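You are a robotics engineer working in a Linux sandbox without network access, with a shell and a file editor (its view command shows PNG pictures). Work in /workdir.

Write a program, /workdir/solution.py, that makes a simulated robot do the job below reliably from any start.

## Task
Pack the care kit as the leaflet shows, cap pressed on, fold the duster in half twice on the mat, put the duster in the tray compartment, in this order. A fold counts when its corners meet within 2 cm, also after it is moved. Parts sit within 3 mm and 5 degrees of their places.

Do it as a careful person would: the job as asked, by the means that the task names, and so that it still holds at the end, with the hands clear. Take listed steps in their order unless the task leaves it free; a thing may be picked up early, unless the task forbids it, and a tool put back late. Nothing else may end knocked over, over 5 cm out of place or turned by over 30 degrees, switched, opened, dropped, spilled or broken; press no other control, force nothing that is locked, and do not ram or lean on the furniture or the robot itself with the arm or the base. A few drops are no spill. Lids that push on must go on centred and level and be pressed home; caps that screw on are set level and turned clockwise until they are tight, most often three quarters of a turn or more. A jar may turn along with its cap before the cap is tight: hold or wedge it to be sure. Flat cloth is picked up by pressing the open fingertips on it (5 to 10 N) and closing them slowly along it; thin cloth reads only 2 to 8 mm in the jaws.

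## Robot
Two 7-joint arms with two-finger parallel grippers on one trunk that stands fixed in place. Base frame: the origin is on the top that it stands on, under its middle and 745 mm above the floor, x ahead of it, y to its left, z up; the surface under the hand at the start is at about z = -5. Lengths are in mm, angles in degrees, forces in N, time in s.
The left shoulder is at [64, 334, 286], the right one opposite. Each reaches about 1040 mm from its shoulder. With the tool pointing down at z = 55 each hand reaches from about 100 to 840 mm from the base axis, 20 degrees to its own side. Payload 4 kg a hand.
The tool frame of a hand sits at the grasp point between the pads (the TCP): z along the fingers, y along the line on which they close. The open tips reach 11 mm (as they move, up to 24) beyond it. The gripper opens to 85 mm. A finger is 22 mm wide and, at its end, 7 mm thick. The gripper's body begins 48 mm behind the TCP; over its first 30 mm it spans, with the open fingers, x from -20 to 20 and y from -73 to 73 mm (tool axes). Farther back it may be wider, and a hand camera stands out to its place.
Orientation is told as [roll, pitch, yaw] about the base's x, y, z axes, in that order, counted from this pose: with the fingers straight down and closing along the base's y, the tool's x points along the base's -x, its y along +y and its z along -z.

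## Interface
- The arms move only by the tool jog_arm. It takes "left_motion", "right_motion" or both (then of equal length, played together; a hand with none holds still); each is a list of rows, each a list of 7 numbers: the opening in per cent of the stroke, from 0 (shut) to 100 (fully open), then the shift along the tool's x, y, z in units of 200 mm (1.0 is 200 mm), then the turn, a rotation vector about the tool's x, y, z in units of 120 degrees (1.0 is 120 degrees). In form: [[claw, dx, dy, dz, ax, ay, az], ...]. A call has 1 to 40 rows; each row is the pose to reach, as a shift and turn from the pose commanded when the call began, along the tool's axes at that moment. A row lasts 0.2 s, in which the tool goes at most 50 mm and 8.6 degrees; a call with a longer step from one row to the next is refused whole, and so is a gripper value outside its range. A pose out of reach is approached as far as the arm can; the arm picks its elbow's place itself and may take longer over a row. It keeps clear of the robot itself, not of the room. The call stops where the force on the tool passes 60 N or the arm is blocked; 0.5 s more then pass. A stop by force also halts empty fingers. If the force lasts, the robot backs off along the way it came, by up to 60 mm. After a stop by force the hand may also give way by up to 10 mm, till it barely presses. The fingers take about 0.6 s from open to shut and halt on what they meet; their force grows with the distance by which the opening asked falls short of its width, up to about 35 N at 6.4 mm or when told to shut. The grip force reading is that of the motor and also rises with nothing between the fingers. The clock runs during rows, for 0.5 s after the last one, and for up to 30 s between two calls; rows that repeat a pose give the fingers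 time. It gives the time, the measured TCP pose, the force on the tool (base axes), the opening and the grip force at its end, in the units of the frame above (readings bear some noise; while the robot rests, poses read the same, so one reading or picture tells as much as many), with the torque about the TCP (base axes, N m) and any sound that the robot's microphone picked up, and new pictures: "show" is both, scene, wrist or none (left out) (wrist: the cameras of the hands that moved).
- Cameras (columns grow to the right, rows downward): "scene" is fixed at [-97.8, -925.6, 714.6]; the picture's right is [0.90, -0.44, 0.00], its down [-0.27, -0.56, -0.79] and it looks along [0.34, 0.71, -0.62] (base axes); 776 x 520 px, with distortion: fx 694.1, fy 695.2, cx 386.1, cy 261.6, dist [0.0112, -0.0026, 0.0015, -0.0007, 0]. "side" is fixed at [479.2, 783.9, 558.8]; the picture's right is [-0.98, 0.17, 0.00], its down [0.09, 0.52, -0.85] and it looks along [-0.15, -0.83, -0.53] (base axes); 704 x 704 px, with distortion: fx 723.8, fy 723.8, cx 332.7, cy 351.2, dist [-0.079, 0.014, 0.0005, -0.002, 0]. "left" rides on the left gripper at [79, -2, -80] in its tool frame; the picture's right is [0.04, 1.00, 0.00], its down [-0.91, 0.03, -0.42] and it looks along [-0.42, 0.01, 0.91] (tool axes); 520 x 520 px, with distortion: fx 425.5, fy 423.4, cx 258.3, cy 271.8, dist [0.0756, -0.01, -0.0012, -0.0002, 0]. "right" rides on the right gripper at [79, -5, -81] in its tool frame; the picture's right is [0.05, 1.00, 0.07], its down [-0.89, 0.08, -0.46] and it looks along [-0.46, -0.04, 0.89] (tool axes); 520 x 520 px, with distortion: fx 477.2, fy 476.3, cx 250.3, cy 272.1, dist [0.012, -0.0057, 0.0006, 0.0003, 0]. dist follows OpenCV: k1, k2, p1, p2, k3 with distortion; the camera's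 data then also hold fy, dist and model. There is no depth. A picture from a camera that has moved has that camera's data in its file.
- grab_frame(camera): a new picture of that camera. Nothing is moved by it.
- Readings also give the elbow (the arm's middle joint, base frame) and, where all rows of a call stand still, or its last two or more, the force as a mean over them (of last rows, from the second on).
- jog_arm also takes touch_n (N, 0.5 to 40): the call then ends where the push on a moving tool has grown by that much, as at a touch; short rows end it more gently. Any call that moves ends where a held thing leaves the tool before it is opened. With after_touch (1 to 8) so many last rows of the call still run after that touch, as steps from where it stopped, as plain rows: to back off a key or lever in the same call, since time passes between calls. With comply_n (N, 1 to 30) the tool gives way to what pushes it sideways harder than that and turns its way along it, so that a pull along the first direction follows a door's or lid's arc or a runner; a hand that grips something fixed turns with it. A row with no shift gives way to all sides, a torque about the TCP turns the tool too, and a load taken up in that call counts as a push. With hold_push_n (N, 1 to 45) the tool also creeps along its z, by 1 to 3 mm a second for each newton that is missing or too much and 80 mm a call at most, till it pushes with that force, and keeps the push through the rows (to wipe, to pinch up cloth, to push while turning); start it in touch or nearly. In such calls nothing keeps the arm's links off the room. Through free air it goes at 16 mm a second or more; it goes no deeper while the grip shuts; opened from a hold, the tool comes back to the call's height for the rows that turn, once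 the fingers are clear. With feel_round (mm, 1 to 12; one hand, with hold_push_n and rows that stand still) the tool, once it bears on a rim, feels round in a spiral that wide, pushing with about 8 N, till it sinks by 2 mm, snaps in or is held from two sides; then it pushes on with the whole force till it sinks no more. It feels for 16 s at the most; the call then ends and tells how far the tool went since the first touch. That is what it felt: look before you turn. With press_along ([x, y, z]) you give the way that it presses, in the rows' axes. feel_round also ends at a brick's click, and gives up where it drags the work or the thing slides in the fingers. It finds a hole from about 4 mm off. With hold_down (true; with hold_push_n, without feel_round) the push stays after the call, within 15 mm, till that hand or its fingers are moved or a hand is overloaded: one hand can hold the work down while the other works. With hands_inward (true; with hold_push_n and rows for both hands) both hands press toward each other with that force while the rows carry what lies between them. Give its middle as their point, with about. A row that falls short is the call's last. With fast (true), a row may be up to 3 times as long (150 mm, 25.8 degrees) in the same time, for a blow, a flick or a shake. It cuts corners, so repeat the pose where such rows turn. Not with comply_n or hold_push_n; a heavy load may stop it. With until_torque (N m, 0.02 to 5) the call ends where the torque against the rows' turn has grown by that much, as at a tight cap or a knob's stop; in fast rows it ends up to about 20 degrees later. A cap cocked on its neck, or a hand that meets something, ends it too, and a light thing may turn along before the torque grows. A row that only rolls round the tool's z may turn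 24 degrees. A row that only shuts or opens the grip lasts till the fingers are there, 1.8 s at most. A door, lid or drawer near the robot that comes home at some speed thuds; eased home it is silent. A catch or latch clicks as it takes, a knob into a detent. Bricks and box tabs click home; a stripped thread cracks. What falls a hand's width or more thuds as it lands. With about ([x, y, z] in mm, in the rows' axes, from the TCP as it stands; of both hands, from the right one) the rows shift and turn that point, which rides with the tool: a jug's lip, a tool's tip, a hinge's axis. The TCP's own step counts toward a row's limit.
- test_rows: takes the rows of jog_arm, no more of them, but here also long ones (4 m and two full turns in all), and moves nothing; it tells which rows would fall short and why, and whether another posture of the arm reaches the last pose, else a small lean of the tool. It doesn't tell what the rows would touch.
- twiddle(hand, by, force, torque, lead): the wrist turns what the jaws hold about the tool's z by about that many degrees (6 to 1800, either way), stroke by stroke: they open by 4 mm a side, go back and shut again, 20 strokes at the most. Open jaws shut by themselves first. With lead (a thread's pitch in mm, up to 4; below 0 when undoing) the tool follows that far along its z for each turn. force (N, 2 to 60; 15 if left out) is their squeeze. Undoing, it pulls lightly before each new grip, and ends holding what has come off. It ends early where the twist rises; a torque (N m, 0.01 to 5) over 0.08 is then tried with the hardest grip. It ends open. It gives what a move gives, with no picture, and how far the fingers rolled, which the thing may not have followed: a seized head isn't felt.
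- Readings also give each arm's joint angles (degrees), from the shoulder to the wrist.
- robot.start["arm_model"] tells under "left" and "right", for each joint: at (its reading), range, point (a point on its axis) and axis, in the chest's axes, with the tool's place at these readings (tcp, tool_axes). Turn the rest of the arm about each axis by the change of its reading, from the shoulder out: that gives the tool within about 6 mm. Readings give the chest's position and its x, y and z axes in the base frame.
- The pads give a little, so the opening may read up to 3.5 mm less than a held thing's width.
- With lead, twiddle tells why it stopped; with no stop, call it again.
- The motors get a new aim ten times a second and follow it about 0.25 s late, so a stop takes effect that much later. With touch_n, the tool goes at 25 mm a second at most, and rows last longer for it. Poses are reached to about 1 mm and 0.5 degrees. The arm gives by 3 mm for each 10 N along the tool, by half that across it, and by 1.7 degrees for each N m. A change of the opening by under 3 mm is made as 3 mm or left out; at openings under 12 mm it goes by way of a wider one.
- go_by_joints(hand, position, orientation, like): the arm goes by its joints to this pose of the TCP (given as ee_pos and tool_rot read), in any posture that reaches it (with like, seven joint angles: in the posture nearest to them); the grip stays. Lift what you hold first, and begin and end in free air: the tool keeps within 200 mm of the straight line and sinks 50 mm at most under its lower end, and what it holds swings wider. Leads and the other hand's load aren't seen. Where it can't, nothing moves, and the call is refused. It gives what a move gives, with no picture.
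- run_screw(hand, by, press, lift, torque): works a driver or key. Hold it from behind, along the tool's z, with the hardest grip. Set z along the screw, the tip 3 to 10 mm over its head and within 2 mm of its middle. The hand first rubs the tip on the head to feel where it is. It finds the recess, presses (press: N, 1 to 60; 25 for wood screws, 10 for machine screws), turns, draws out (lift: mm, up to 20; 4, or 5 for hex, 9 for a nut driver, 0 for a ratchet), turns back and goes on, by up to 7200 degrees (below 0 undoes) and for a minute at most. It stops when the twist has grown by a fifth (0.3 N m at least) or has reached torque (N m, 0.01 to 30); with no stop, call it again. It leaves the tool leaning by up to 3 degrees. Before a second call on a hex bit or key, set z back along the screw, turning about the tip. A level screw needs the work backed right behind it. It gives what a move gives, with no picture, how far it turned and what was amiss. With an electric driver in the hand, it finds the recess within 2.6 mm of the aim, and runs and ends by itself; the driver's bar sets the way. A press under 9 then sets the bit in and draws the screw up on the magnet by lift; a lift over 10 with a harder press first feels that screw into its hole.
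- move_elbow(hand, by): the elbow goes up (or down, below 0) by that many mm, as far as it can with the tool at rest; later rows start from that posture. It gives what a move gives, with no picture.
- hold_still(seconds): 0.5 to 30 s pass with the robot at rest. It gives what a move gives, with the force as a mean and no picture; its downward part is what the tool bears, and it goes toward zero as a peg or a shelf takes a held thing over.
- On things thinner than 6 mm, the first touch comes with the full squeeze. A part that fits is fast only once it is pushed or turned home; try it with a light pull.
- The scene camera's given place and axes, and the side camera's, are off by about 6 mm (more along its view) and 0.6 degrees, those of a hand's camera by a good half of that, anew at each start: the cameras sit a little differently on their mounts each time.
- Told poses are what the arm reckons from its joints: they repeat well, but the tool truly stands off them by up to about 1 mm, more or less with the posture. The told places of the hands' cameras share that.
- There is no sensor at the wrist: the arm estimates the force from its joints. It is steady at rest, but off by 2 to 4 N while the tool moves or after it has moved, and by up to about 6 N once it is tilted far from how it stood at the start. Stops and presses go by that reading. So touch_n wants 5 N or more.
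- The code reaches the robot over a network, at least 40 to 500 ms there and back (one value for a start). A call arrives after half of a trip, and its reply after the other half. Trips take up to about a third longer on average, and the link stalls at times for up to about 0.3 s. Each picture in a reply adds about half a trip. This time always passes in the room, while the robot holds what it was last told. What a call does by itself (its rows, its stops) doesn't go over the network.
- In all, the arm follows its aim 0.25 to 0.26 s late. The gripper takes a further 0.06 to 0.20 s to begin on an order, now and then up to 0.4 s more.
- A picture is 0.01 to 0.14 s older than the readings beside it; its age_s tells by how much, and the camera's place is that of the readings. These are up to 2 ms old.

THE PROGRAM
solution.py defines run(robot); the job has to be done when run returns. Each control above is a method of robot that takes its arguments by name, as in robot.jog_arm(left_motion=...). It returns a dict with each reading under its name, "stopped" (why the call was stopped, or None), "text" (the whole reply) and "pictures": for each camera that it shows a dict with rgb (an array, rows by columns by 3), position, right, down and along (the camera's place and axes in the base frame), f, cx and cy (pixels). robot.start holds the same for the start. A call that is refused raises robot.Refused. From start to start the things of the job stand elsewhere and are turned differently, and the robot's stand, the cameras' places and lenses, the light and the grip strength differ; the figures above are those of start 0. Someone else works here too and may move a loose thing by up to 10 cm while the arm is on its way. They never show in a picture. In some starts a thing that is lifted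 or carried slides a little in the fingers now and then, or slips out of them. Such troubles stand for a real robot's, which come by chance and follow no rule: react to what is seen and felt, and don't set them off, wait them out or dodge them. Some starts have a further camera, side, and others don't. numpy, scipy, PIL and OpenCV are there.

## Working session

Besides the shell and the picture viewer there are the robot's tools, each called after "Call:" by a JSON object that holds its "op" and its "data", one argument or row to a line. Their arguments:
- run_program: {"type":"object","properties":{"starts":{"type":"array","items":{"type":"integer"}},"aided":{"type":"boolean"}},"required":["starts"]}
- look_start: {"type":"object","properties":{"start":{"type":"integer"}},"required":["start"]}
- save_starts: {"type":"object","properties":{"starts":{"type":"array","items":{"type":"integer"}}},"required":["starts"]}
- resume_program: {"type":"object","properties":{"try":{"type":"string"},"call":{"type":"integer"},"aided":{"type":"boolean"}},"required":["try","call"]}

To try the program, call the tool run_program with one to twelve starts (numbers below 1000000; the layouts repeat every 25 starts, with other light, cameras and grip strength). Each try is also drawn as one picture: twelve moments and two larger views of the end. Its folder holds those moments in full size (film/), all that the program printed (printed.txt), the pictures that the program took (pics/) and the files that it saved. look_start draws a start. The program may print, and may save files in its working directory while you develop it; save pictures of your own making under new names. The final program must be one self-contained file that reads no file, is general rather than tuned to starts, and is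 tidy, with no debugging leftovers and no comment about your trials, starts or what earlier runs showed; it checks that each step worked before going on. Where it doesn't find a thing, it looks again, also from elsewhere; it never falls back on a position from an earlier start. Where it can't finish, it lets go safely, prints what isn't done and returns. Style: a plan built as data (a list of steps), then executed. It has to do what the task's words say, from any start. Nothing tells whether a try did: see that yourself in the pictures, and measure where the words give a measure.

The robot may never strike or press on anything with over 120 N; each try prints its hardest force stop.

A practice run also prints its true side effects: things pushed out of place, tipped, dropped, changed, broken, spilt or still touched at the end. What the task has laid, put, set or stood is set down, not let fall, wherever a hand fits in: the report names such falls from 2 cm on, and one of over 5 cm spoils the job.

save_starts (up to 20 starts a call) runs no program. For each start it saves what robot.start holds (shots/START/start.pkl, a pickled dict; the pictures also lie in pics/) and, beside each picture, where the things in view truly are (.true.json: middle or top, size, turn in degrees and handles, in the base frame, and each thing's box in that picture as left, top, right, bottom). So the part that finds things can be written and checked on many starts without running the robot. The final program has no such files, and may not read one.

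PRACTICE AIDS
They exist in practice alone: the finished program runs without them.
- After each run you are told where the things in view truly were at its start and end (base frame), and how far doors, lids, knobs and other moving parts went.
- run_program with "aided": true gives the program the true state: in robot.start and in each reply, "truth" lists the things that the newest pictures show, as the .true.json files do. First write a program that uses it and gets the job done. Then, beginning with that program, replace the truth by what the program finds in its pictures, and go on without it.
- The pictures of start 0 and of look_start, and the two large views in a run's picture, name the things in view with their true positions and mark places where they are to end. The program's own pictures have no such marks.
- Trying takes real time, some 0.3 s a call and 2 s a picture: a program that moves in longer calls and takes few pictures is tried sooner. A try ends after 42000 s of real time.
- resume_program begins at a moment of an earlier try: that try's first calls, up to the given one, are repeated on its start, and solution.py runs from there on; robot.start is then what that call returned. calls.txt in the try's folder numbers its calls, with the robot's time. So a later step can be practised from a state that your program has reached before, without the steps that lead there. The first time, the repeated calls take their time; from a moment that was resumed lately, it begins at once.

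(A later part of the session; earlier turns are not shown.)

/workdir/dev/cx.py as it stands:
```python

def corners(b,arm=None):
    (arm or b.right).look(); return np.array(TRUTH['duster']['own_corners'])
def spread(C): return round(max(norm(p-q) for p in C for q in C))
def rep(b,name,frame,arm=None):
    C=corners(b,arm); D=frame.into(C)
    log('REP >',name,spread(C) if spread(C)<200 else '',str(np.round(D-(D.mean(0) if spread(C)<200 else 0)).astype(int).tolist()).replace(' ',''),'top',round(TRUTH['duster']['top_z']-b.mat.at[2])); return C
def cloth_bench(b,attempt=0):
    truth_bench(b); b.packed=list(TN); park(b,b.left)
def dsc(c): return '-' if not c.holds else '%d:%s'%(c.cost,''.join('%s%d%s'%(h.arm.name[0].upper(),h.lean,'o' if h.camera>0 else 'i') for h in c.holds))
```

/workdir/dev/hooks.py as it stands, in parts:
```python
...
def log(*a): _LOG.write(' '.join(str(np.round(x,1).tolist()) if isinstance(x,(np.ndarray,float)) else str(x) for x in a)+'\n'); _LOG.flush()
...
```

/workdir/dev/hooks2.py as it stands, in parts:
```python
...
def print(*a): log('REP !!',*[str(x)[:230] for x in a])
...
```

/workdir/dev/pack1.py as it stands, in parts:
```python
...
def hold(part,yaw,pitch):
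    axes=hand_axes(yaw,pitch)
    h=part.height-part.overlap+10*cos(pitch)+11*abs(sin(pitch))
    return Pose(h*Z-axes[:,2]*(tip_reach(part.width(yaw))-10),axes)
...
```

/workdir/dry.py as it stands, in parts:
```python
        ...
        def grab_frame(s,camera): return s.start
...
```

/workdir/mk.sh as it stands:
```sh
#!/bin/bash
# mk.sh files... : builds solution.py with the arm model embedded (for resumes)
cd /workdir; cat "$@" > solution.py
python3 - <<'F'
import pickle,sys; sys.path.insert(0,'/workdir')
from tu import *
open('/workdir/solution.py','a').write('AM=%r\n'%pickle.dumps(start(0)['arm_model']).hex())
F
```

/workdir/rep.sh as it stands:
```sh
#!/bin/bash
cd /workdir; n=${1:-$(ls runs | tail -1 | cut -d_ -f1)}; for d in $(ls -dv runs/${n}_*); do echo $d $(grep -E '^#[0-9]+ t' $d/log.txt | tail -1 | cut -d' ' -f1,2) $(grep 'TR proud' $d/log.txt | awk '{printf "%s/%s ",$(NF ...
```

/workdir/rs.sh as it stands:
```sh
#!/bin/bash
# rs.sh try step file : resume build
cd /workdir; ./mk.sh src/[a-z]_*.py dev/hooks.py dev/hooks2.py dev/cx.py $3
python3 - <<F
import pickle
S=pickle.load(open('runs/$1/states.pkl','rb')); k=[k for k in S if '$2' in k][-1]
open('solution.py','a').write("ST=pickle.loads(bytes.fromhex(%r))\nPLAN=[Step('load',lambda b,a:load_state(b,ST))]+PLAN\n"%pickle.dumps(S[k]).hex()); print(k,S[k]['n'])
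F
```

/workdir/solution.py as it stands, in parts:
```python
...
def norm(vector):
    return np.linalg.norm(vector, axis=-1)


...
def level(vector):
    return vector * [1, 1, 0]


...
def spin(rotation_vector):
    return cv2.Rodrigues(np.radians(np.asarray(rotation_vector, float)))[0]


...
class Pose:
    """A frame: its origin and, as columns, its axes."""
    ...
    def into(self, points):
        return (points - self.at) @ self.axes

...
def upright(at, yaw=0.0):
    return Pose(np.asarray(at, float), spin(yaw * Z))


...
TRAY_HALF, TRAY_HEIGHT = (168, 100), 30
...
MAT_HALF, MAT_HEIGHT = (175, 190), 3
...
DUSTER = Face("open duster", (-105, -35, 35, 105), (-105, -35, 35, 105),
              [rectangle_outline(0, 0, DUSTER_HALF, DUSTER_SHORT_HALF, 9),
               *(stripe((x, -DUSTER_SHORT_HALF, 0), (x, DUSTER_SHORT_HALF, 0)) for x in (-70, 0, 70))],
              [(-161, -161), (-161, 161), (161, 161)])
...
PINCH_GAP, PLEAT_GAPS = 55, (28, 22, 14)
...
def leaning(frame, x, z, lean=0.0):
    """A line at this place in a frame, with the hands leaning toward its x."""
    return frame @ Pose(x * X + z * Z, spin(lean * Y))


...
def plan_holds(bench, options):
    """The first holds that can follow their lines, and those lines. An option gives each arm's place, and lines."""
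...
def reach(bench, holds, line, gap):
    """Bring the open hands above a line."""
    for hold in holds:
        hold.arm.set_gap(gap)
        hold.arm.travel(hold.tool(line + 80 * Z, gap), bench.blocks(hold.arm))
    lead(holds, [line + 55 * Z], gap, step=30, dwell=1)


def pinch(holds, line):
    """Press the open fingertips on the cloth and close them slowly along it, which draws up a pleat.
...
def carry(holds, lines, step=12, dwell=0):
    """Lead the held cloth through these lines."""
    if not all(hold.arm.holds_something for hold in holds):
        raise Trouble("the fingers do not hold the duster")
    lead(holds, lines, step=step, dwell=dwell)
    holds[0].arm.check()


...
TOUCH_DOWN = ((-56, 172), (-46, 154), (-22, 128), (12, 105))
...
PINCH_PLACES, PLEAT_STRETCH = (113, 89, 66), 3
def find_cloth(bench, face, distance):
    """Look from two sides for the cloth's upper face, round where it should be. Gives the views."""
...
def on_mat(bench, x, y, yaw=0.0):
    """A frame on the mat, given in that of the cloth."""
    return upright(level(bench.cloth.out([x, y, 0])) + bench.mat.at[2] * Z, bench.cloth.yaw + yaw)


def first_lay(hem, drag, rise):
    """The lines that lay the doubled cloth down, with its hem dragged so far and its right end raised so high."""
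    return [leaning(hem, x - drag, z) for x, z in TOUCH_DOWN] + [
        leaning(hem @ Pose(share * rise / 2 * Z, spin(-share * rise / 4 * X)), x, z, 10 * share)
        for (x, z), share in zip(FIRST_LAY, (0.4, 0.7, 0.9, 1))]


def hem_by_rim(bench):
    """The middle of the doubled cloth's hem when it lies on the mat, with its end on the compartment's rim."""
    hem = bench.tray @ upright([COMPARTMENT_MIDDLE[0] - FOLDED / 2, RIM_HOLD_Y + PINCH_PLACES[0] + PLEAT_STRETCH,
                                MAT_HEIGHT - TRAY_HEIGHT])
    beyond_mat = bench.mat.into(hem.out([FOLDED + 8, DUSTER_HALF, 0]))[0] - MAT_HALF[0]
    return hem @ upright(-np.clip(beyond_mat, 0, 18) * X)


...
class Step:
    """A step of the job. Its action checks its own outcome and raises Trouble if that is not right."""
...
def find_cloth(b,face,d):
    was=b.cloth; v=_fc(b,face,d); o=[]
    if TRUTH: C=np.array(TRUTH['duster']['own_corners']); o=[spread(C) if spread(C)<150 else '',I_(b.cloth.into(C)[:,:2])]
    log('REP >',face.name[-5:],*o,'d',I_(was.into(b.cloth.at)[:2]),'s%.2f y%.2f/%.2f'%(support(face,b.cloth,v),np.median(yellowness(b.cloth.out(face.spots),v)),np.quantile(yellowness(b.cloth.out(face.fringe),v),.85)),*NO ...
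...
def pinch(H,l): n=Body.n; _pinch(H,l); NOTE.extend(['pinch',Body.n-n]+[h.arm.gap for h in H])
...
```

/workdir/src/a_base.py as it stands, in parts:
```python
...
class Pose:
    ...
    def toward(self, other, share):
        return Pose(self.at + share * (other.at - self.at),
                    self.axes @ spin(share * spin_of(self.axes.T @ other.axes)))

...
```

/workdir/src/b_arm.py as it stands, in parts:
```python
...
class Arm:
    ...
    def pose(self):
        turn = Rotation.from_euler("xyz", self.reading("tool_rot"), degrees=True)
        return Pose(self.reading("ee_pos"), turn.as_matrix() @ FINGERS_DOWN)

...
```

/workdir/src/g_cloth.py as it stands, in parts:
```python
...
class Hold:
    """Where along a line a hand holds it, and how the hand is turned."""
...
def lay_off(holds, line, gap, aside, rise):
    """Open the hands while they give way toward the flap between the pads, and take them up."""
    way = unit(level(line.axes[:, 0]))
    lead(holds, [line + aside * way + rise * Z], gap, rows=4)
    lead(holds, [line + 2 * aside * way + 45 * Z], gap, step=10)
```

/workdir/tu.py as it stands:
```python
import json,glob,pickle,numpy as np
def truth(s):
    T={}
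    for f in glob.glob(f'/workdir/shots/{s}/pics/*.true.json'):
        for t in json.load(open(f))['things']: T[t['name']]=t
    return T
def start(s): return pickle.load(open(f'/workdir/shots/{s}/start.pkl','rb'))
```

```bash
cd /workdir && cat > dev/l.py <<'E'
I_=lambda a:str(np.round(a).astype(int).tolist()).replace(' ','')
def lay_of(hem,pts):
    return [leaning(hem @ Pose(share * 27 / 2 * Z, spin(-share * 27 / 4 * X)), x, z, lean) for x,z,share,lean in pts]
END=[(57,75,.4,4),(88,44,.7,7),(106,22,.9,9),(117,12,1,10)]
END1=[(57,72,1,4),(88,42,1,7),(106,22,1,9),(117,12,1,10)]
LV=[[(x-45,z,0,0) for x,z in TOUCH_DOWN]+END,
    [(-101,176,0,0),(-92,170,0,0),(0,112,0,0)]+END,
    [(-101,160,1,0),(-92,154,1,0),(0,102,1,0)]+END1,
    [(-101,160,1.7,0),(-91,146,1.7,0),(-67,122,1.7,0),(-33,102,1.5,0)]+END1]
def lay_loop(bench,_a):
    bench.cloth = bench.mat + Z
    views = find_cloth(bench, DUSTER, 470)
    middle = on_mat(bench, 0, 0)
    fh=bench.mat @ upright([0, -30, 0]); flat = first_lay(fh, 0, 0)
    propped = first_lay(hem_by_rim(bench), 45, TRAY_HEIGHT - MAT_HEIGHT)
    way = [middle, middle + TOUCH_DOWN[0][1] * Z, *flat, *propped]
    holds, _ = plan_holds(bench, [({bench.right: -PINCH_PLACES[0], bench.left: place}, way) for place in PINCH_PLACES])
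    reach(bench, holds, middle, PINCH_GAP)
    pinch(holds, middle)
    holds = [replace(hold, place=hold.place + np.copysign(PLEAT_STRETCH, hold.place)) for hold in holds]
    carry(holds,way[1:2]); rng=np.random.default_rng(int(abs(middle.at[0]*1000))); k0=rng.integers(len(LV))
    def one(lay,hem):
        carry(holds, lay[:1], step=25, dwell=3); carry(holds, lay[1:], dwell=5)
        C=hem.into(corners(bench)); C=C[np.argsort(C[:,1])]
        carry(holds,[lay[-5]+15*Z,Pose(level(lay[-5].at)-30*hem.axes[:,0]+(hem.at[2]+178)*Z,lay[0].axes)])
        return round(norm(C[0]-C[1])),round(norm(C[2]-C[3])),I_(C[:,:2])
    for i in range(16):
        k=(i+k0)%len(LV); hem=hem_by_rim(bench)@upright([*rng.uniform(-2,2,2),0])
        a=one(flat,fh); b=one(lay_of(hem,LV[k]),hem)
        log('LAY',k,*b[:2],'flat',*a[:2],b[2],holds[0].arm.gap)
PLAN=PLAN[:3]+[Step('loop',lay_loop,(),1)]
E
./mk.sh src/[a-z]_*.py dev/hooks.py dev/hooks2.py dev/cx.py dev/l.py; python3 -c "import ast;ast.parse(open('solution.py').read())"
```

```text
(no output)
```

Call:
{"op": "run_program", "data": {
  "starts": [27,43,34,35,12,5],
  "aided": true
}}

```text
start 27: the program ran to its end; ended at 714 s after 268 calls; force stops 0; side effects: ck duster is still touched; picture: runs/055_start27/film.png
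truly, at the start (base frame, mm): small wax tin middle [345.0, -414.0, 9.0], turned 54.0 degrees; cork block middle [473.0, -327.0, 12.0], turned -104.0 degrees; oil bottle middle [171.0, -362.0, 37.0], turned 139.0 degrees; wax brush middle [299.0, -345.0, 44.0], turned -90.0 degrees; beech wax stick middle [349.0, -345.0, 29.0], turned -90.0 degrees; walnut wax stick middle [249.0, -345.0, 29.0], turned -90.0 degrees; white wax stick middle [399.0, -345.0, 29.0], turned -90.0 degrees; bottle cap middle [255.0, -433.0, 4.0], turned -122.0 degrees; duster middle [385.0, 226.0, 0.0], its own corners [[237.0, 350.0, -1.0], [257.0, 80.0, -1.0], [534.0, 101.0, -1.0], [513.0, 371.0, -1.0]], 99% lying open; mat top [374.0, 205.0, -2.0], turned -90.0 degrees; tray compartment top [446.0, -110.0, 1.0], turned -92.0 degrees; leaflet middle [660.0, 20.0, 128.0], turned -91.0 degrees; wooden tray middle [376.0, -107.0, 10.0], turned -92.0 degrees
truly, at the end (base frame, mm): small wax tin middle [313.0, -44.0, 25.0], turned 149.0 degrees; cork block middle [473.0, -327.0, 12.0], turned -104.0 degrees; oil bottle middle [171.0, -362.0, 37.0], turned 139.0 degrees; wax brush middle [299.0, -345.0, 44.0], turned -90.0 degrees; beech wax stick middle [349.0, -345.0, 29.0], turned -90.0 degrees; walnut wax stick middle [249.0, -345.0, 29.0], turned -90.0 degrees; white wax stick middle [399.0, -345.0, 29.0], turned -90.0 degrees; bottle cap middle [255.0, -433.0, 4.0], turned -122.0 degrees; duster middle [318.0, 93.0, 115.0], its own corners [[312.0, 234.0, 56.0], [300.0, -41.0, 55.0], [311.0, -47.0, 53.0], [315.0, 230.0, 54.0]], 10% lying open; mat top [374.0, 205.0, -2.0], turned -90.0 degrees; tray compartment top [446.0, -110.0, 1.0], turned -92.0 degrees; wooden tray middle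 [376.0, -107.0, 10.0], turned -92.0 degrees; leaflet middle [660.0, 20.0, 128.0], turned -91.0 degrees

start 43: the program ran to its end; ended at 732 s after 272 calls; force stops 0; side effects: ck duster is still touched; picture: runs/055_start43/film.png
truly, at the start (base frame, mm): small wax tin middle [519.0, -257.0, 7.0], turned -101.0 degrees; cork block middle [212.0, -293.0, 10.0], turned 66.0 degrees; oil bottle middle [359.0, -273.0, 35.0], turned 131.0 degrees; wax brush middle [185.0, -344.0, 42.0], turned -88.0 degrees; beech wax stick middle [335.0, -340.0, 27.0], turned -88.0 degrees; walnut wax stick middle [235.0, -343.0, 27.0], turned -88.0 degrees; white wax stick middle [285.0, -341.0, 27.0], turned -88.0 degrees; bottle cap middle [392.0, -396.0, 2.0], turned 71.0 degrees; duster middle [309.0, 195.0, -3.0], its own corners [[151.0, 307.0, -3.0], [192.0, 40.0, -3.0], [466.0, 82.0, -3.0], [425.0, 350.0, -3.0]], 99% lying open; mat top [294.0, 209.0, -4.0], turned -88.0 degrees; tray compartment top [376.0, -119.0, -1.0], turned -95.0 degrees; leaflet middle [594.0, 13.0, 126.0], turned -88.0 degrees; wooden tray middle [306.0, -113.0, 8.0], turned -95.0 degrees
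truly, at the end (base frame, mm): small wax tin middle [246.0, -47.0, 23.0], turned 15.0 degrees; cork block middle [212.0, -293.0, 10.0], turned 66.0 degrees; oil bottle middle [359.0, -273.0, 35.0], turned 131.0 degrees; wax brush middle [185.0, -344.0, 42.0], turned -88.0 degrees; beech wax stick middle [335.0, -340.0, 27.0], turned -88.0 degrees; walnut wax stick middle [235.0, -343.0, 27.0], turned -88.0 degrees; white wax stick middle [285.0, -341.0, 27.0], turned -88.0 degrees; bottle cap middle [392.0, -396.0, 2.0], turned 71.0 degrees; duster middle [248.0, 92.0, 116.0], its own corners [[259.0, 230.0, 53.0], [220.0, -41.0, 54.0], [230.0, -46.0, 53.0], [260.0, 226.0, 52.0]], 10% lying open; mat top [294.0, 209.0, -4.0], turned -88.0 degrees; tray compartment top [376.0, -119.0, -1.0], turned -95.0 degrees; wooden tray middle [306.0, -113.0, 8.0], turned -95.0 degrees; leaflet middle [594.0, 13.0, 126.0], turned -88.0 degrees

start 34: the program ran to its end; ended at 828 s after 271 calls; force stops 0; side effects: ck duster is still touched; picture: runs/055_start34/film.png
truly, at the start (base frame, mm): small wax tin middle [484.0, -245.0, 5.0], turned 139.0 degrees; cork block middle [506.0, -357.0, 8.0], turned 81.0 degrees; oil bottle middle [183.0, -347.0, 33.0], turned -44.0 degrees; wax brush middle [437.0, -322.0, 40.0], turned -83.0 degrees; beech wax stick middle [337.0, -334.0, 25.0], turned -83.0 degrees; walnut wax stick middle [288.0, -340.0, 25.0], turned -83.0 degrees; white wax stick middle [387.0, -328.0, 25.0], turned -83.0 degrees; bottle cap middle [122.0, -196.0, 0.0], turned -53.0 degrees; duster middle [348.0, 238.0, -5.0], its own corners [[173.0, 320.0, -5.0], [261.0, 65.0, -5.0], [524.0, 155.0, -5.0], [435.0, 411.0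, -5.0]], 99% lying open; mat top [347.0, 221.0, -6.0], turned -83.0 degrees; tray compartment top [458.0, -97.0, -3.0], turned -78.0 degrees; leaflet middle [663.0, 52.0, 124.0], turned -83.0 degrees; wooden tray middle [389.0, -112.0, 6.0], turned -78.0 degrees
truly, at the end (base frame, mm): small wax tin middle [313.0, -67.0, 21.0], turned 111.0 degrees; cork block middle [506.0, -357.0, 8.0], turned 81.0 degrees; oil bottle middle [183.0, -347.0, 33.0], turned -44.0 degrees; wax brush middle [437.0, -322.0, 40.0], turned -83.0 degrees; beech wax stick middle [337.0, -334.0, 25.0], turned -83.0 degrees; walnut wax stick middle [288.0, -340.0, 25.0], turned -83.0 degrees; white wax stick middle [387.0, -328.0, 25.0], turned -83.0 degrees; bottle cap middle [122.0, -196.0, 0.0], turned -53.0 degrees; duster middle [281.0, 79.0, 110.0], its own corners [[245.0, 201.0, 23.0], [294.0, -63.0, 75.0], [307.0, -68.0, 76.0], [253.0, 198.0, 24.0]], 11% lying open; mat top [347.0, 221.0, -6.0], turned -83.0 degrees; tray compartment top [458.0, -97.0, -3.0], turned -78.0 degrees; wooden tray middle [389.0, -112.0, 6.0], turned -78.0 degrees; leaflet middle [663.0, 52.0, 124.0], turned -83.0 degrees

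start 35: the program ran to its end; ended at 746 s after 273 calls; force stops 0; side effects: ck duster is still touched; picture: runs/055_start35/film.png
truly, at the start (base frame, mm): small wax tin middle [209.0, -405.0, 10.0], turned 169.0 degrees; cork block middle [277.0, -437.0, 13.0], turned -106.0 degrees; oil bottle middle [94.0, -238.0, 38.0], turned -163.0 degrees; wax brush middle [226.0, -324.0, 45.0], turned -92.0 degrees; beech wax stick middle [276.0, -326.0, 30.0], turned -92.0 degrees; walnut wax stick middle [375.0, -329.0, 30.0], turned -92.0 degrees; white wax stick middle [325.0, -327.0, 30.0], turned -92.0 degrees; bottle cap middle [571.0, -228.0, 5.0], turned 144.0 degrees; duster middle [355.0, 252.0, 1.0], its own corners [[203.0, 372.0, 0.0], [230.0, 103.0, 0.0], [506.0, 130.0, 0.0], [479.0, 400.0, 0.0]], 98% lying open; mat top [369.0, 222.0, -1.0], turned -92.0 degrees; tray compartment top [423.0, -126.0, 2.0], turned -95.0 degrees; leaflet middle [655.0, 26.0, 129.0], turned -92.0 degrees; wooden tray middle [353.0, -120.0, 11.0], turned -95.0 degrees
truly, at the end (base frame, mm): small wax tin middle [293.0, -54.0, 26.0], turned -107.0 degrees; cork block middle [277.0, -437.0, 13.0], turned -106.0 degrees; oil bottle middle [94.0, -238.0, 38.0], turned -163.0 degrees; wax brush middle [226.0, -324.0, 45.0], turned -92.0 degrees; beech wax stick middle [276.0, -326.0, 30.0], turned -92.0 degrees; walnut wax stick middle [375.0, -329.0, 30.0], turned -92.0 degrees; white wax stick middle [325.0, -327.0, 30.0], turned -92.0 degrees; bottle cap middle [571.0, -228.0, 5.0], turned 144.0 degrees; duster middle [310.0, 93.0, 115.0], its own corners [[310.0, 220.0, 28.0], [286.0, -49.0, 80.0], [293.0, -55.0, 81.0], [317.0, 214.0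, 27.0]], 10% lying open; mat top [369.0, 222.0, -1.0], turned -92.0 degrees; tray compartment top [423.0, -126.0, 2.0], turned -95.0 degrees; wooden tray middle [353.0, -120.0, 11.0], turned -95.0 degrees; leaflet middle [655.0, 26.0, 129.0], turned -92.0 degrees

start 12: the program ran to its end; ended at 720 s after 271 calls; force stops 0; side effects: ck duster is still touched; picture: runs/055_start12/film.png
truly, at the start (base frame, mm): small wax tin middle [677.0, -493.0, 12.0], turned -166.0 degrees; cork block middle [428.0, -532.0, 15.0], turned -44.0 degrees; oil bottle middle [730.0, -245.0, 40.0], turned -137.0 degrees; wax brush middle [602.0, -433.0, 47.0], turned -43.0 degrees; beech wax stick middle [670.0, -360.0, 32.0], turned -43.0 degrees; walnut wax stick middle [636.0, -396.0, 32.0], turned -43.0 degrees; white wax stick middle [568.0, -470.0, 32.0], turned -43.0 degrees; bottle cap middle [778.0, -207.0, 7.0], turned -150.0 degrees; duster middle [266.0, -37.0, 2.0], its own corners [[75.0, -70.0, 2.0], [293.0, -229.0, 2.0], [458.0, -6.0, 2.0], [239.0, 155.0, 2.0]], 99% lying open; mat top [248.0, -6.0, 1.0], turned -43.0 degrees; tray compartment top [532.0, -177.0, 4.0], turned -41.0 degrees; leaflet middle [598.0, 72.0, 131.0], turned -43.0 degrees; wooden tray middle [485.0, -230.0, 13.0], turned -41.0 degrees
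truly, at the end (base frame, mm): small wax tin middle [397.0, -240.0, 28.0], turned -128.0 degrees; cork block middle [428.0, -532.0, 15.0], turned -44.0 degrees; oil bottle middle [730.0, -245.0, 40.0], turned -137.0 degrees; wax brush middle [602.0, -433.0, 47.0], turned -43.0 degrees; beech wax stick middle [670.0, -360.0, 32.0], turned -43.0 degrees; walnut wax stick middle [636.0, -396.0, 32.0], turned -43.0 degrees; white wax stick middle [568.0, -470.0, 32.0], turned -43.0 degrees; bottle cap middle [778.0, -207.0, 7.0], turned -150.0 degrees; duster middle [294.0, -150.0, 116.0], its own corners [[180.0, -68.0, 56.0], [385.0, -252.0, 56.0], [394.0, -248.0, 55.0], [187.0, -65.0, 53.0]], 12% lying open; mat top [248.0, -6.0, 1.0], turned -43.0 degrees; tray compartment top [532.0, -177.0, 4.0], turned -41.0 degrees; wooden tray middle [486.0, -230.0, 13.0], turned -41.0 degrees; leaflet middle [598.0, 72.0, 131.0], turned -43.0 degrees

start 5: the program ran to its end; ended at 746 s after 267 calls; force stops 0; side effects: ck duster is still touched; picture: runs/055_start5/film.png
truly, at the start (base frame, mm): small wax tin middle [502.0, -208.0, 12.0], turned 178.0 degrees; cork block middle [349.0, -372.0, 15.0], turned -129.0 degrees; oil bottle middle [574.0, -225.0, 40.0], turned 164.0 degrees; wax brush middle [331.0, -317.0, 47.0], turned -84.0 degrees; beech wax stick middle [381.0, -312.0, 32.0], turned -84.0 degrees; walnut wax stick middle [282.0, -322.0, 32.0], turned -84.0 degrees; white wax stick middle [431.0, -306.0, 32.0], turned -84.0 degrees; bottle cap middle [258.0, -371.0, 6.0], turned 93.0 degrees; duster middle [331.0, 259.0, 2.0], its own corners [[161.0, 352.0, 1.0], [233.0, 91.0, 1.0], [501.0, 165.0, 1.0], [429.0,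 427.0, 1.0]], 99% lying open; mat top [346.0, 238.0, 1.0], turned -84.0 degrees; tray compartment top [446.0, -64.0, 4.0], turned -81.0 degrees; leaflet middle [660.0, 66.0, 131.0], turned -84.0 degrees; wooden tray middle [377.0, -75.0, 13.0], turned -81.0 degrees
truly, at the end (base frame, mm): small wax tin middle [302.0, -27.0, 28.0], turned -96.0 degrees; cork block middle [349.0, -372.0, 15.0], turned -129.0 degrees; oil bottle middle [574.0, -225.0, 40.0], turned 164.0 degrees; wax brush middle [331.0, -317.0, 47.0], turned -84.0 degrees; beech wax stick middle [381.0, -312.0, 32.0], turned -84.0 degrees; walnut wax stick middle [282.0, -322.0, 32.0], turned -84.0 degrees; white wax stick middle [431.0, -306.0, 32.0], turned -84.0 degrees; bottle cap middle [258.0, -371.0, 6.0], turned 93.0 degrees; duster middle [281.0, 119.0, 120.0], its own corners [[250.0, 241.0, 32.0], [291.0, -27.0, 87.0], [300.0, -28.0, 88.0], [259.0, 239.0, 33.0]], 11% lying open; mat top [346.0, 238.0, 1.0], turned -84.0 degrees; tray compartment top [446.0, -64.0, 4.0], turned -81.0 degrees; wooden tray middle [377.0, -75.0, 13.0], turned -81.0 degrees; leaflet middle [660.0, 66.0, 131.0], turned -84.0 degrees
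```

```bash
cd /workdir; cat > ls.py <<'E'
import sys,glob,collections
R=collections.defaultdict(list)
for d in sorted(glob.glob(f'runs/{sys.argv[1]}_*')):
    L=[l.split() for l in open(d+'/log.txt') if l.startswith('LAY')]
    print(d[9:],' '.join(f'{l[1]}:{l[2]}/{l[5]}' for l in L),'gap',L[0][-1],L[-1][-1])
    for l in L: R[l[1]].append(int(l[2]))
for k in sorted(R): print(k,sorted(R[k]))
E
python3 ls.py 055; grep -h LAY runs/055_*/log.txt | awk '$3>9' | head -30
```

```text
start12 1:1/2 2:3/2 3:3/2 0:3/3 1:4/4 2:4/3 3:4/3 0:3/4 1:4/4 2:5/3 3:5/4 0:4/4 1:4/4 2:4/4 3:6/4 0:4/3 gap 2.0 2.0
start27 1:1/1 2:2/2 3:2/4 0:2/3 1:3/4 2:6/4 3:6/4 0:3/4 1:3/4 2:4/3 3:4/4 0:4/4 1:4/4 2:5/4 3:3/4 0:4/5 gap 2.2 2.2
start34 0:2/2 1:1/3 2:2/2 3:3/3 0:3/3 1:2/3 2:3/3 3:5/4 0:4/3 1:2/3 2:5/3 3:7/4 0:3/4 1:4/5 2:4/5 3:6/5 gap 2.1 2.1
start35 0:2/2 1:2/2 2:2/2 3:3/2 0:3/2 1:3/2 2:4/3 3:3/3 0:4/3 1:3/2 2:3/3 3:5/3 0:4/3 1:3/3 2:4/3 3:5/3 gap 2.1 2.1
start43 1:1/1 2:2/2 3:2/3 0:3/2 1:3/3 2:4/3 3:4/3 0:4/4 1:2/4 2:4/4 3:3/3 0:4/4 1:3/4 2:3/3 3:7/3 0:6/4 gap 2.1 2.1
start5 0:3/2 1:4/4 2:4/3 3:5/4 0:3/4 1:5/4 2:4/4 3:7/4 0:5/4 1:4/5 2:5/4 3:7/2 0:5/4 1:4/4 2:5/4 3:6/4 gap 2.4 2.4
0 [2, 2, 2, 3, 3, 3, 3, 3, 3, 3, 3, 3, 4, 4, 4, 4, 4, 4, 4, 4, 4, 5, 5, 6]
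1 [1, 1, 1, 1, 2, 2, 2, 2, 3, 3, 3, 3, 3, 3, 3, 4, 4, 4, 4, 4, 4, 4, 4, 5]
2 [2, 2, 2, 2, 3, 3, 3, 3, 4, 4, 4, 4, 4, 4, 4, 4, 4, 4, 5, 5, 5, 5, 5, 6]
3 [2, 2, 3, 3, 3, 3, 3, 3, 4, 4, 4, 5, 5, 5, 5, 5, 6, 6, 6, 6, 7, 7, 7, 7]
```

```bash
cd /workdir && grep -E '^#4(2[5-9]|3[0-9]) ' runs/054_start27/log.txt | grep -v ' l ' | cut -c1-130; sed -n 425,440p runs/054_start27/calls.txt | cut -c1-100; ls runs/054_start27/film; sed -n 30,66p src/d_things.py
```

```text
#425 PIC right check_fold/find_cloth/find_cloth
#426 t792.0 go_ r  [476.2, 160.8, 230.1] [0.2, 10.0, -93.7] F [-0.3, -1.3, -1.8] gap 85.3 0.0 q [45, 44, -3, 56, -4, 72, 40] 
#427 t792.9 jog r  [476.0, 160.9, 230.0] [0.2, 10.0, -93.7] F [-0.4, -1.4, -1.9] gap 85.3 0.1 q [45, 44, -3, 56, -4, 72, 40] 
#428 PIC right check_fold/find_cloth/find_cloth
#429 t795.0 jog r  [476.0, 160.9, 230.0] [0.2, 10.0, -93.7] F [-0.4, -1.3, -1.9] gap 70.6 0.1 q [45, 44, -3, 56, -4, 72, 40] 
#430 t798.1 go_ r  [447.3, 106.0, 120.0] [-29.9, 0.2, 173.7] F [-0.2, 0.0, -0.3] gap 70.6 0.1 q [37, 37, -1, 101, -47, 29, -4] 
#431 t799.1 jog r  [447.1, 105.2, 95.0] [-29.9, 0.2, 173.8] F [0.1, 1.2, 0.5] gap 70.6 0.1 q [35, 40, -4, 102, -49, 25, -1] 
#432 PIC right stow/check_unmoved
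#433 t800.5 jog r  [447.8, 104.8, 39.8] [-29.8, 0.2, 173.8] F [0.5, 2.1, -0.5] gap 70.6 0.1 q [30, 47, -11, 103, -53, 17, 8] 
#434 t801.5 jog r  [446.8, 107.5, 33.6] [-29.9, 0.2, 173.8] F [1.3, -1.4, -1.3] gap 70.6 0.1 q [30, 48, -12, 102, -54, 16, 8] 
#435 t803.3 jog r  [450.3, 137.1, 33.6] [-29.9, 0.2, 173.8] F [0.6, -1.1, 0.0] gap 70.6 0.3 q [35, 49, -8, 98, -52, 18, 3] 
#436 t806.5 jog r  [447.0, 103.5, 27.9] [-29.9, 0.1, 173.8] F [0.3, 0.2, -0.4] gap 11.2 40.6 q [28, 49, -14, 103, -54, 15, 9] 
#437 PIC right stow/take
#438 t815.0 jog r  [442.6, -167.9, 34.9] [-14.9, 0.1, 177.6] F [1.0, 0.9, 0.5] gap 11.2 40.1 q [17, 38, 7, 118, -44, 28, 25] 
#439 t816.9 jog r  [443.4, -172.4, 37.5] [-14.8, 0.1, 177.6] F [-0.1, -2.1, -1.0] gap 20.5 0.0 q [17, 37, 8, 118, -43, 28, 25] 
425 787.1 s grab_frame
426 792.0 s go_by_joints
427 792.9 s jog_arm
428 793.0 s grab_frame
429 795.0 s jog_arm
430 798.1 s go_by_joints
431 799.1 s jog_arm
432 799.2 s grab_frame
433 800.5 s jog_arm
434 801.5 s jog_arm
435 803.3 s jog_arm
436 806.5 s jog_arm
437 806.7 s grab_frame
438 815.0 s jog_arm
439 816.9 s jog_arm
440 818.5 s jog_arm
00_0s.png
01_42s.png
02_65s.png
03_114s.png
04_143s.png
05_205s.png
06_261s.png
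07_359s.png
08_443s.png
09_619s.png
10_747s.png
11_838s.png

    def rest(self, spot, axes):
        """Its pose with these axes, resting on a level surface with its middle above the spot."""
        pose = Pose(-level(axes @ self.middle), axes)
        return pose + spot + -pose.out(self.skin)[:, 2].min() * Z

    def rests(self, floor, fallen, coarse=False):
        """The poses in which it may stand, or also lie, on a level surface at the origin."""
        if self.shape.rough:
            turns = product([0 * X, 90 * X, 90 * Y] if fallen else [0 * X], range(0, 180, 20 if coarse else 12))
        else:
            turns = [(0 * X, 0)] + [(90 * Y, yaw) for yaw in range(0, 360, 20 if coarse else 6) if fallen]
            turns += [(180 * X, 0)] if fallen and self.shape.height < 2 * self.shape.half[0] else []
        return [self.rest(floor * Z, spin(yaw * Z) @ spin(tip)) for tip, yaw in turns]

    def tone_miss(self, pose, views):
        core = np.vstack([self.middle + share * (self.skin - self.middle) for share in (0.3, 0.7)])
        return tone_miss(self.tone, pose.out(core), views)


STICK = Round([(6, 0), (7, 1), (7, 58), (6, 60)], [(7, 1), (6.1, 60)])
TIN = Part("wax tin", Round([(24, 0), (25, 1.2), (25, 27), (24, 28)], [(25, 1.2), (24.3, 27.8), (20.2, 28)]),
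           upright([-66, 60, -14]), 14, 16, (0.0, 0.2, 0.15))
CORK = Part("cork block", Speckled((22.5, 15), 34), upright([-56, -3, -18], 90), 18, 18, (0.12, 0.15, 0.75))
BOTTLE = Part("oil bottle", Round([(15, 0), (16, 1.2), (16, 60), (9, 72), (7.8, 72.1), (7.8, 83), (7, 84)],
                                  [(16, 1.2), (16, 60), (9, 72), (7.4, 83.7)]),
              upright([-60, -66, -24]), 24, 52, (0.33, -0.55, 0.3))
CAP = Part("bottle cap", Round([(11.5, 0), (11.5, 16), (10.5, 17)], [(8.3, 0), (11.5, 0), (10.9, 16.7)]),
           BOTTLE.seat + 72 * Z, 12, 13, (0.0, 0.5, 0.1))
WHITE = Part("white wax stick", STICK, upright([-130, -69, -24]), 24, 28, (0.03, 0.3, 0.15))
WALNUT = Part("walnut wax stick", STICK, upright([-130, -23, -24]), 24, 28, (0.18, -0.9, 0.3))
BEECH = Part("beech wax stick", STICK, upright([-130, 23, -24]), 24, 28, (0.25, -0.05, 0.2))
BRUSH = Part("wax brush", Round([(7, 0), (8, 1), (8, 54), (8.2, 70), (9.5, 84), (7, 90)],
                                [(8, 1), (8.1, 54), (8.4, 70), (7.1, 90)]),
             upright([-130, 69, -24]), 24, 55, (0.25, -0.3, 0.2))
LOOSE, RACKED = (TIN, CORK, BOTTLE, CAP), (WHITE, WALNUT, BEECH, BRUSH)
EITHER_END_UP = (CORK, WHITE, WALNUT, BEECH)
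```

```bash
cd /workdir && grep -E '^#(389|39[0-9]|40[0-3]) ' runs/054_start27/log.txt | cut -c1-110; sed -n 389,403p runs/054_start27/calls.txt | tr '\n' ';'
```

```text
#389 t705.2 jog l  [378.8, 339.0, 26.3] [0.1, 0.2, 94.1] F [1.4, -0.9, 0.0] gap 2.2 13.0 q [-3, 33, -1, 130, 2
#389 t705.2 jog r  [395.4, 113.1, 26.5] [0.0, -0.1, 94.2] F [0.3, -0.5, -2.1] gap 2.2 15.6 q [54, 51, 2, 82, -
#390 t708.8 jog l  [379.0, 341.4, 195.8] [0.1, 0.3, 94.2] F [1.5, -0.6, -0.3] gap 2.2 12.4 q [-6, 10, -4, 118,
#390 t708.8 jog r  [395.7, 110.3, 196.1] [0.0, -0.1, 94.2] F [3.1, -0.6, -1.7] gap 2.2 15.3 q [54, 38, 4, 73, 
#391 t710.8 jog l  [319.3, 291.8, 194.9] [0.0, 0.0, 90.1] F [1.3, 1.3, -0.9] gap 2.2 12.5 q [0, 3, -9, 127, 1,
#391 t710.8 jog r  [318.8, 59.6, 195.0] [-0.1, -0.3, 90.0] F [0.0, -0.7, -1.4] gap 2.2 15.6 q [59, 27, 5, 92, 
#392 t717.0 jog l  [495.9, 291.4, 34.6] [9.9, 0.0, 90.0] F [1.3, 0.0, 0.7] gap 2.2 12.3 q [1, 45, -5, 97, 4, 4
#392 t717.0 jog r  [495.4, 59.4, 34.4] [10.0, -0.3, 89.9] F [-0.5, 0.8, 0.4] gap 2.2 14.9 q [38, 58, 1, 64, -8
#393 t721.5 jog l  [352.7, 292.1, 196.6] [-0.1, 0.1, 90.0] F [-0.5, 0.3, -0.3] gap 2.2 12.5 q [0, 7, -8, 122, 
#393 t721.5 jog r  [351.9, 59.9, 196.8] [0.1, 0.0, 89.8] F [-0.1, -0.7, -0.4] gap 2.2 14.9 q [55, 30, 4, 88, -
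#394 t723.7 jog l  [289.2, 213.0, 195.3] [0.0, 0.0, 87.8] F [2.5, 0.3, 1.0] gap 2.2 12.8 q [11, 3, -17, 127, 1
#394 t723.7 jog r  [279.1, -19.0, 193.9] [0.1, -0.1, 87.6] F [0.7, -1.7, -0.6] gap 2.2 15.0 q [58, 17, 4, 109,
#395 t730.7 jog l  [511.0, 207.2, 33.7] [9.9, 6.8, 87.7] F [0.3, 0.0, 0.3] gap 2.2 12.7 q [1, 48, -14, 92, 3, 
#395 t730.7 jog r  [501.5, -23.8, 61.1] [9.9, 6.3, 87.5] F [0.5, -0.7, -2.7] gap 2.2 15.5 q [36, 53, 4, 70, -4
#396 t732.1 jog l  [514.0, 205.7, 41.8] [9.8, 6.8, 87.7] F [0.1, 1.1, -0.5] gap 45.4 0.1 q [1, 48, -15, 91, 3,
#396 t732.1 jog r  [504.1, -23.3, 68.9] [10.0, 6.7, 87.5] F [-2.1, -0.7, -0.2] gap 45.4 0.2 q [36, 53, 4, 69, 
#397 t733.5 jog l  [516.8, 206.7, 77.1] [9.8, 6.8, 87.7] F [1.3, 1.4, 0.8] gap 45.4 0.1 q [1, 44, -15, 89, 3, 
#397 t733.5 jog r  [507.6, -24.2, 103.9] [10.0, 6.7, 87.5] F [-1.9, -1.0, -1.6] gap 45.4 0.0 q [36, 51, 5, 66,
#398 t734.8 jog l  [510.6, 207.6, 142.1] [9.7, 6.8, 87.7] F [2.3, -0.5, 0.5] gap 45.4 0.1 q [0, 38, -16, 87, 2
#398 t734.8 jog r  [500.9, -24.1, 169.2] [9.9, 6.7, 87.5] F [0.2, 2.1, -1.7] gap 45.4 0.0 q [37, 46, 5, 63, -4
#399 t739.7 go_ l  [111.1, 470.5, 450.5] [0.3, 0.0, -110.1] F [2.0, 1.6, -0.9] gap 45.4 0.0 q [-67, -22, 2, 96
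#400 t741.5 jog r  [501.1, -24.3, 168.6] [10.0, 6.7, 87.5] F [0.7, 1.8, -0.5] gap 85.3 0.0 q [37, 46, 5, 63, -
#401 t746.7 go_ r  [459.7, 107.1, 227.0] [0.1, 10.0, -165.2] F [-0.1, 0.6, -0.9] gap 85.3 0.0 q [50, 36, -1, 7
#402 t747.5 jog r  [459.8, 106.9, 226.8] [0.1, 9.9, -165.3] F [-0.1, 0.6, -0.9] gap 85.3 0.0 q [50, 36, -1, 71
#403 PIC right check_fold/find_cloth/find_cloth
389 705.2 s jog_arm;390 708.8 s jog_arm;391 710.8 s jog_arm;392 717.0 s jog_arm;393 721.5 s jog_arm;394 723.7 s jog_arm;395 730.7 s jog_arm;396 732.1 s jog_arm;397 733.5 s jog_arm;398 734.8 s jog_arm;399 739.7 s go_by_joints;400 741.5 s jog_arm;401 746.7 s go_by_joints;402 747.5 s jog_arm;403 747.6 s grab_frame;
```

View /workdir/runs/054_start27/film/10_747s.png

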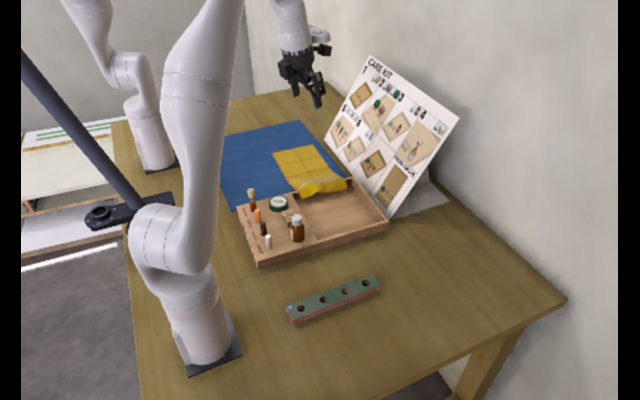

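```bash
cd /workdir && cat > dev/r2.py <<'E'
I_=lambda a:str(np.round(a).astype(int).tolist()).replace(' ','')
def exp(b,a):
    hem=hem_by_rim(b)
    def see(n): log('REP >',n,I_(b.tray.into(corners(b))),I_(b.tray.into(b.right.pose.at))); b.body.robot.grab_frame(camera='scene')
    see('now')
    holds=[Hold(b.right,-116,90),Hold(b.left,116,90)]
    b.left.aim_gap=b.right.aim_gap=0
    flat = first_lay(b.mat @ upright([0, -30, 0]), 0, 0); propped = first_lay(hem, 45, TRAY_HEIGHT - MAT_HEIGHT)
    if b.right.pose.at[1]>20:
        carry(holds,[flat[3] + 15 * Z, flat[2] + 45 * Z]); carry(holds, propped[:1], step=25, dwell=3); see('hang')
        carry(holds, propped[1:], dwell=5); see('laid')
    lay_off(holds, propped[-1], 45, 3, 10); see('off')
PLAN=[Step('exp',exp,(),1)]
E
./rs.sh 054_start27 'fold the duster in half' dev/r2.py
```

```text
fold the duster in half again 406
```

Call:
{"op": "resume_program", "data": {
  "try": "054_start27",
  "call": 392,
  "aided": true
}}

```text
start 27: the program ran to its end; ended at 735 s after 15 calls; force stops 0; side effects: none; picture: runs/056_start27/film.png
truly, at the start (base frame, mm): small wax tin middle [345.0, -414.0, 9.0], turned 54.0 degrees; cork block middle [473.0, -327.0, 12.0], turned -104.0 degrees; oil bottle middle [171.0, -362.0, 37.0], turned 139.0 degrees; wax brush middle [299.0, -345.0, 44.0], turned -90.0 degrees; beech wax stick middle [349.0, -345.0, 29.0], turned -90.0 degrees; walnut wax stick middle [249.0, -345.0, 29.0], turned -90.0 degrees; white wax stick middle [399.0, -345.0, 29.0], turned -90.0 degrees; bottle cap middle [255.0, -433.0, 4.0], turned -122.0 degrees; duster middle [385.0, 226.0, 0.0], its own corners [[237.0, 350.0, -1.0], [257.0, 80.0, -1.0], [534.0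, 101.0, -1.0], [513.0, 371.0, -1.0]], 99% lying open; mat top [374.0, 205.0, -2.0], turned -90.0 degrees; tray compartment top [446.0, -110.0, 1.0], turned -92.0 degrees; leaflet middle [660.0, 20.0, 128.0], turned -91.0 degrees; wooden tray middle [376.0, -107.0, 10.0], turned -92.0 degrees
truly, at the end (base frame, mm): small wax tin middle [313.0, -43.0, 25.0], turned 149.0 degrees; cork block middle [320.0, -107.0, 24.0], turned -92.0 degrees; oil bottle middle [314.0, -170.0, 43.0], turned -153.0 degrees; wax brush middle [249.0, -33.0, 46.0], turned -32.0 degrees; beech wax stick middle [247.0, -78.0, 31.0], turned -33.0 degrees; walnut wax stick middle [246.0, -124.0, 31.0], turned -42.0 degrees; white wax stick middle [243.0, -170.0, 31.0], turned -52.0 degrees; bottle cap middle [314.0, -170.0, 82.0], turned -64.0 degrees; duster middle [447.0, 90.0, 6.0], its own corners [[386.0, 230.0, 0.0], [381.0, -37.0, 18.0], [449.0, -1.0, 19.0], [385.0, 225.0, -1.0]], 49% lying open; mat top [374.0, 205.0, -2.0], turned -90.0 degrees; tray compartment top [446.0, -109.0, 1.0], turned -92.0 degrees; leaflet middle [660.0, 20.0, 128.0], turned -91.0 degrees; wooden tray middle [376.0, -106.0, 10.0], turned -92.0 degrees
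```

```bash
cd /workdir && ./rep.sh
```

```text
runs/056_start27 #13 t735.1
> now [[-22,422,-25],[-11,143,-26],[-8,140,-26],[-22,418,-26]] [113,170,10]
> hang [[-98,339,23],[-93,62,22],[-82,60,23],[-90,337,22]] [-100,84,169]
> laid [[-4,336,-25],[4,72,-15],[66,110,-6],[-3,331,-26]] [122,88,36]
> off [[-4,336,-25],[2,69,-7],[69,108,-6],[-4,331,-26]] [128,88,78]
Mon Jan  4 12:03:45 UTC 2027
```

```bash
cd /workdir && cat > dev/r2.py <<'E'
I_=lambda a:str(np.round(a).astype(int).tolist()).replace(' ','')
def exp(b,a):
    hem=hem_by_rim(b)
    def see(n): log('REP >',n,I_(b.tray.into(corners(b))),I_(b.tray.into(b.right.pose.at))); b.body.robot.grab_frame(camera='scene')
    see('now')
    holds=[Hold(b.right,-116,90),Hold(b.left,116,90)]
    b.left.aim_gap=b.right.aim_gap=0
    flat = first_lay(b.mat @ upright([0, -30, 0]), 0, 0); propped = first_lay(hem, 45, TRAY_HEIGHT - MAT_HEIGHT)
    carry(holds,[flat[3] + 15 * Z, flat[2] + 45 * Z]); carry(holds, propped[:1], step=25, dwell=3); see('hang')
    for p,q in zip(propped[:5],propped[1:]):
        n=1+int(norm(p.at-q.at)/25)
        for s in range(n): carry(holds,[p.toward(q,(s+1)/n)]); see('s')
PLAN=[Step('exp',exp,(),1)]
E
./rs.sh 054_start27 'fold the duster in half' dev/r2.py
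```

```text
fold the duster in half again 406
```

Call:
{"op": "resume_program", "data": {
  "try": "054_start27",
  "call": 392,
  "aided": true
}}

```text
start 27: the program ran to its end; ended at 741 s after 41 calls; force stops 0; side effects: ck duster is still touched; picture: runs/057_start27/film.png
truly, at the start (base frame, mm): small wax tin middle [345.0, -414.0, 9.0], turned 54.0 degrees; cork block middle [473.0, -327.0, 12.0], turned -104.0 degrees; oil bottle middle [171.0, -362.0, 37.0], turned 139.0 degrees; wax brush middle [299.0, -345.0, 44.0], turned -90.0 degrees; beech wax stick middle [349.0, -345.0, 29.0], turned -90.0 degrees; walnut wax stick middle [249.0, -345.0, 29.0], turned -90.0 degrees; white wax stick middle [399.0, -345.0, 29.0], turned -90.0 degrees; bottle cap middle [255.0, -433.0, 4.0], turned -122.0 degrees; duster middle [385.0, 226.0, 0.0], its own corners [[237.0, 350.0, -1.0], [257.0, 80.0, -1.0], [534.0, 101.0, -1.0], [513.0, 371.0, -1.0]], 99% lying open; mat top [374.0, 205.0, -2.0], turned -90.0 degrees; tray compartment top [446.0, -110.0, 1.0], turned -92.0 degrees; leaflet middle [660.0, 20.0, 128.0], turned -91.0 degrees; wooden tray middle [376.0, -107.0, 10.0], turned -92.0 degrees
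truly, at the end (base frame, mm): small wax tin middle [313.0, -43.0, 25.0], turned 149.0 degrees; cork block middle [320.0, -107.0, 24.0], turned -92.0 degrees; oil bottle middle [314.0, -170.0, 43.0], turned -153.0 degrees; wax brush middle [249.0, -33.0, 46.0], turned -32.0 degrees; beech wax stick middle [247.0, -78.0, 31.0], turned -33.0 degrees; walnut wax stick middle [246.0, -124.0, 31.0], turned -42.0 degrees; white wax stick middle [243.0, -170.0, 31.0], turned -52.0 degrees; bottle cap middle [314.0, -170.0, 82.0], turned -64.0 degrees; duster middle [429.0, 92.0, 18.0], its own corners [[370.0, 230.0, 0.0], [360.0, -37.0, 24.0], [365.0, -41.0, 23.0], [370.0, 227.0, -1.0]], 43% lying open; mat top [374.0, 205.0, -2.0], turned -90.0 degrees; tray compartment top [446.0, -109.0, 1.0], turned -92.0 degrees; wooden tray middle [376.0, -106.0, 10.0], turned -92.0 degrees; leaflet middle [660.0, 20.0, 128.0], turned -91.0 degrees
```

```bash
cd /workdir && ./rep.sh; ls runs/057_start27/pics | grep png | tr '\n' ' '
```

```text
runs/057_start27 #39 t740.4
> now [[-22,422,-25],[-11,143,-26],[-8,140,-26],[-22,418,-26]] [113,170,10]
> hang [[-101,339,23],[-94,62,22],[-86,60,23],[-99,337,22]] [-100,84,169]
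> s [[-100,339,5],[-103,62,5],[-84,61,18],[-93,337,4]] [-90,84,151]
> s [[-84,340,-8],[-115,65,1],[-105,63,1],[-80,337,-10]] [-78,84,138]
> s [[-72,338,-21],[-126,79,11],[-115,69,3],[-69,337,-22]] [-67,83,125]
> s [[-69,340,-26],[-119,85,6],[-111,80,9],[-67,337,-26]] [-49,83,113]
> s [[-71,340,-25],[-109,88,10],[-101,83,14],[-67,337,-26]] [-32,84,102]
> s [[-71,341,-26],[-103,87,12],[-95,82,15],[-68,338,-26]] [-9,85,97]
> s [[-58,339,-25],[-79,85,18],[-71,81,20],[-57,336,-26]] [13,86,92]
> s [[-44,339,-25],[-60,81,17],[-52,76,17],[-44,336,-26]] [37,87,88]
> s [[-31,338,-25],[-40,72,2],[-34,68,3],[-31,334,-26]] [60,88,83]
> s [[-27,337,-25],[-30,70,1],[-24,66,1],[-26,333,-26]] [75,88,71]
> s [[-20,336,-25],[-19,68,-1],[-13,65,-2],[-19,333,-26]] [92,90,60]
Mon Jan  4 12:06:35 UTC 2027
443_left.png 444_right.png 445_right.png 446_scene.png 449_right.png 450_scene.png 452_right.png 453_scene.png 455_right.png 456_scene.png 458_right.png 459_scene.png 461_right.png 462_scene.png 464_right.png 465_scene.png 467_right.png 468_scene.png 470_right.png 471_scene.png 473_right.png 474_scene.png 476_right.png 477_scene.png 479_right.png 480_scene.png 482_right.png 483_scene.png 
```

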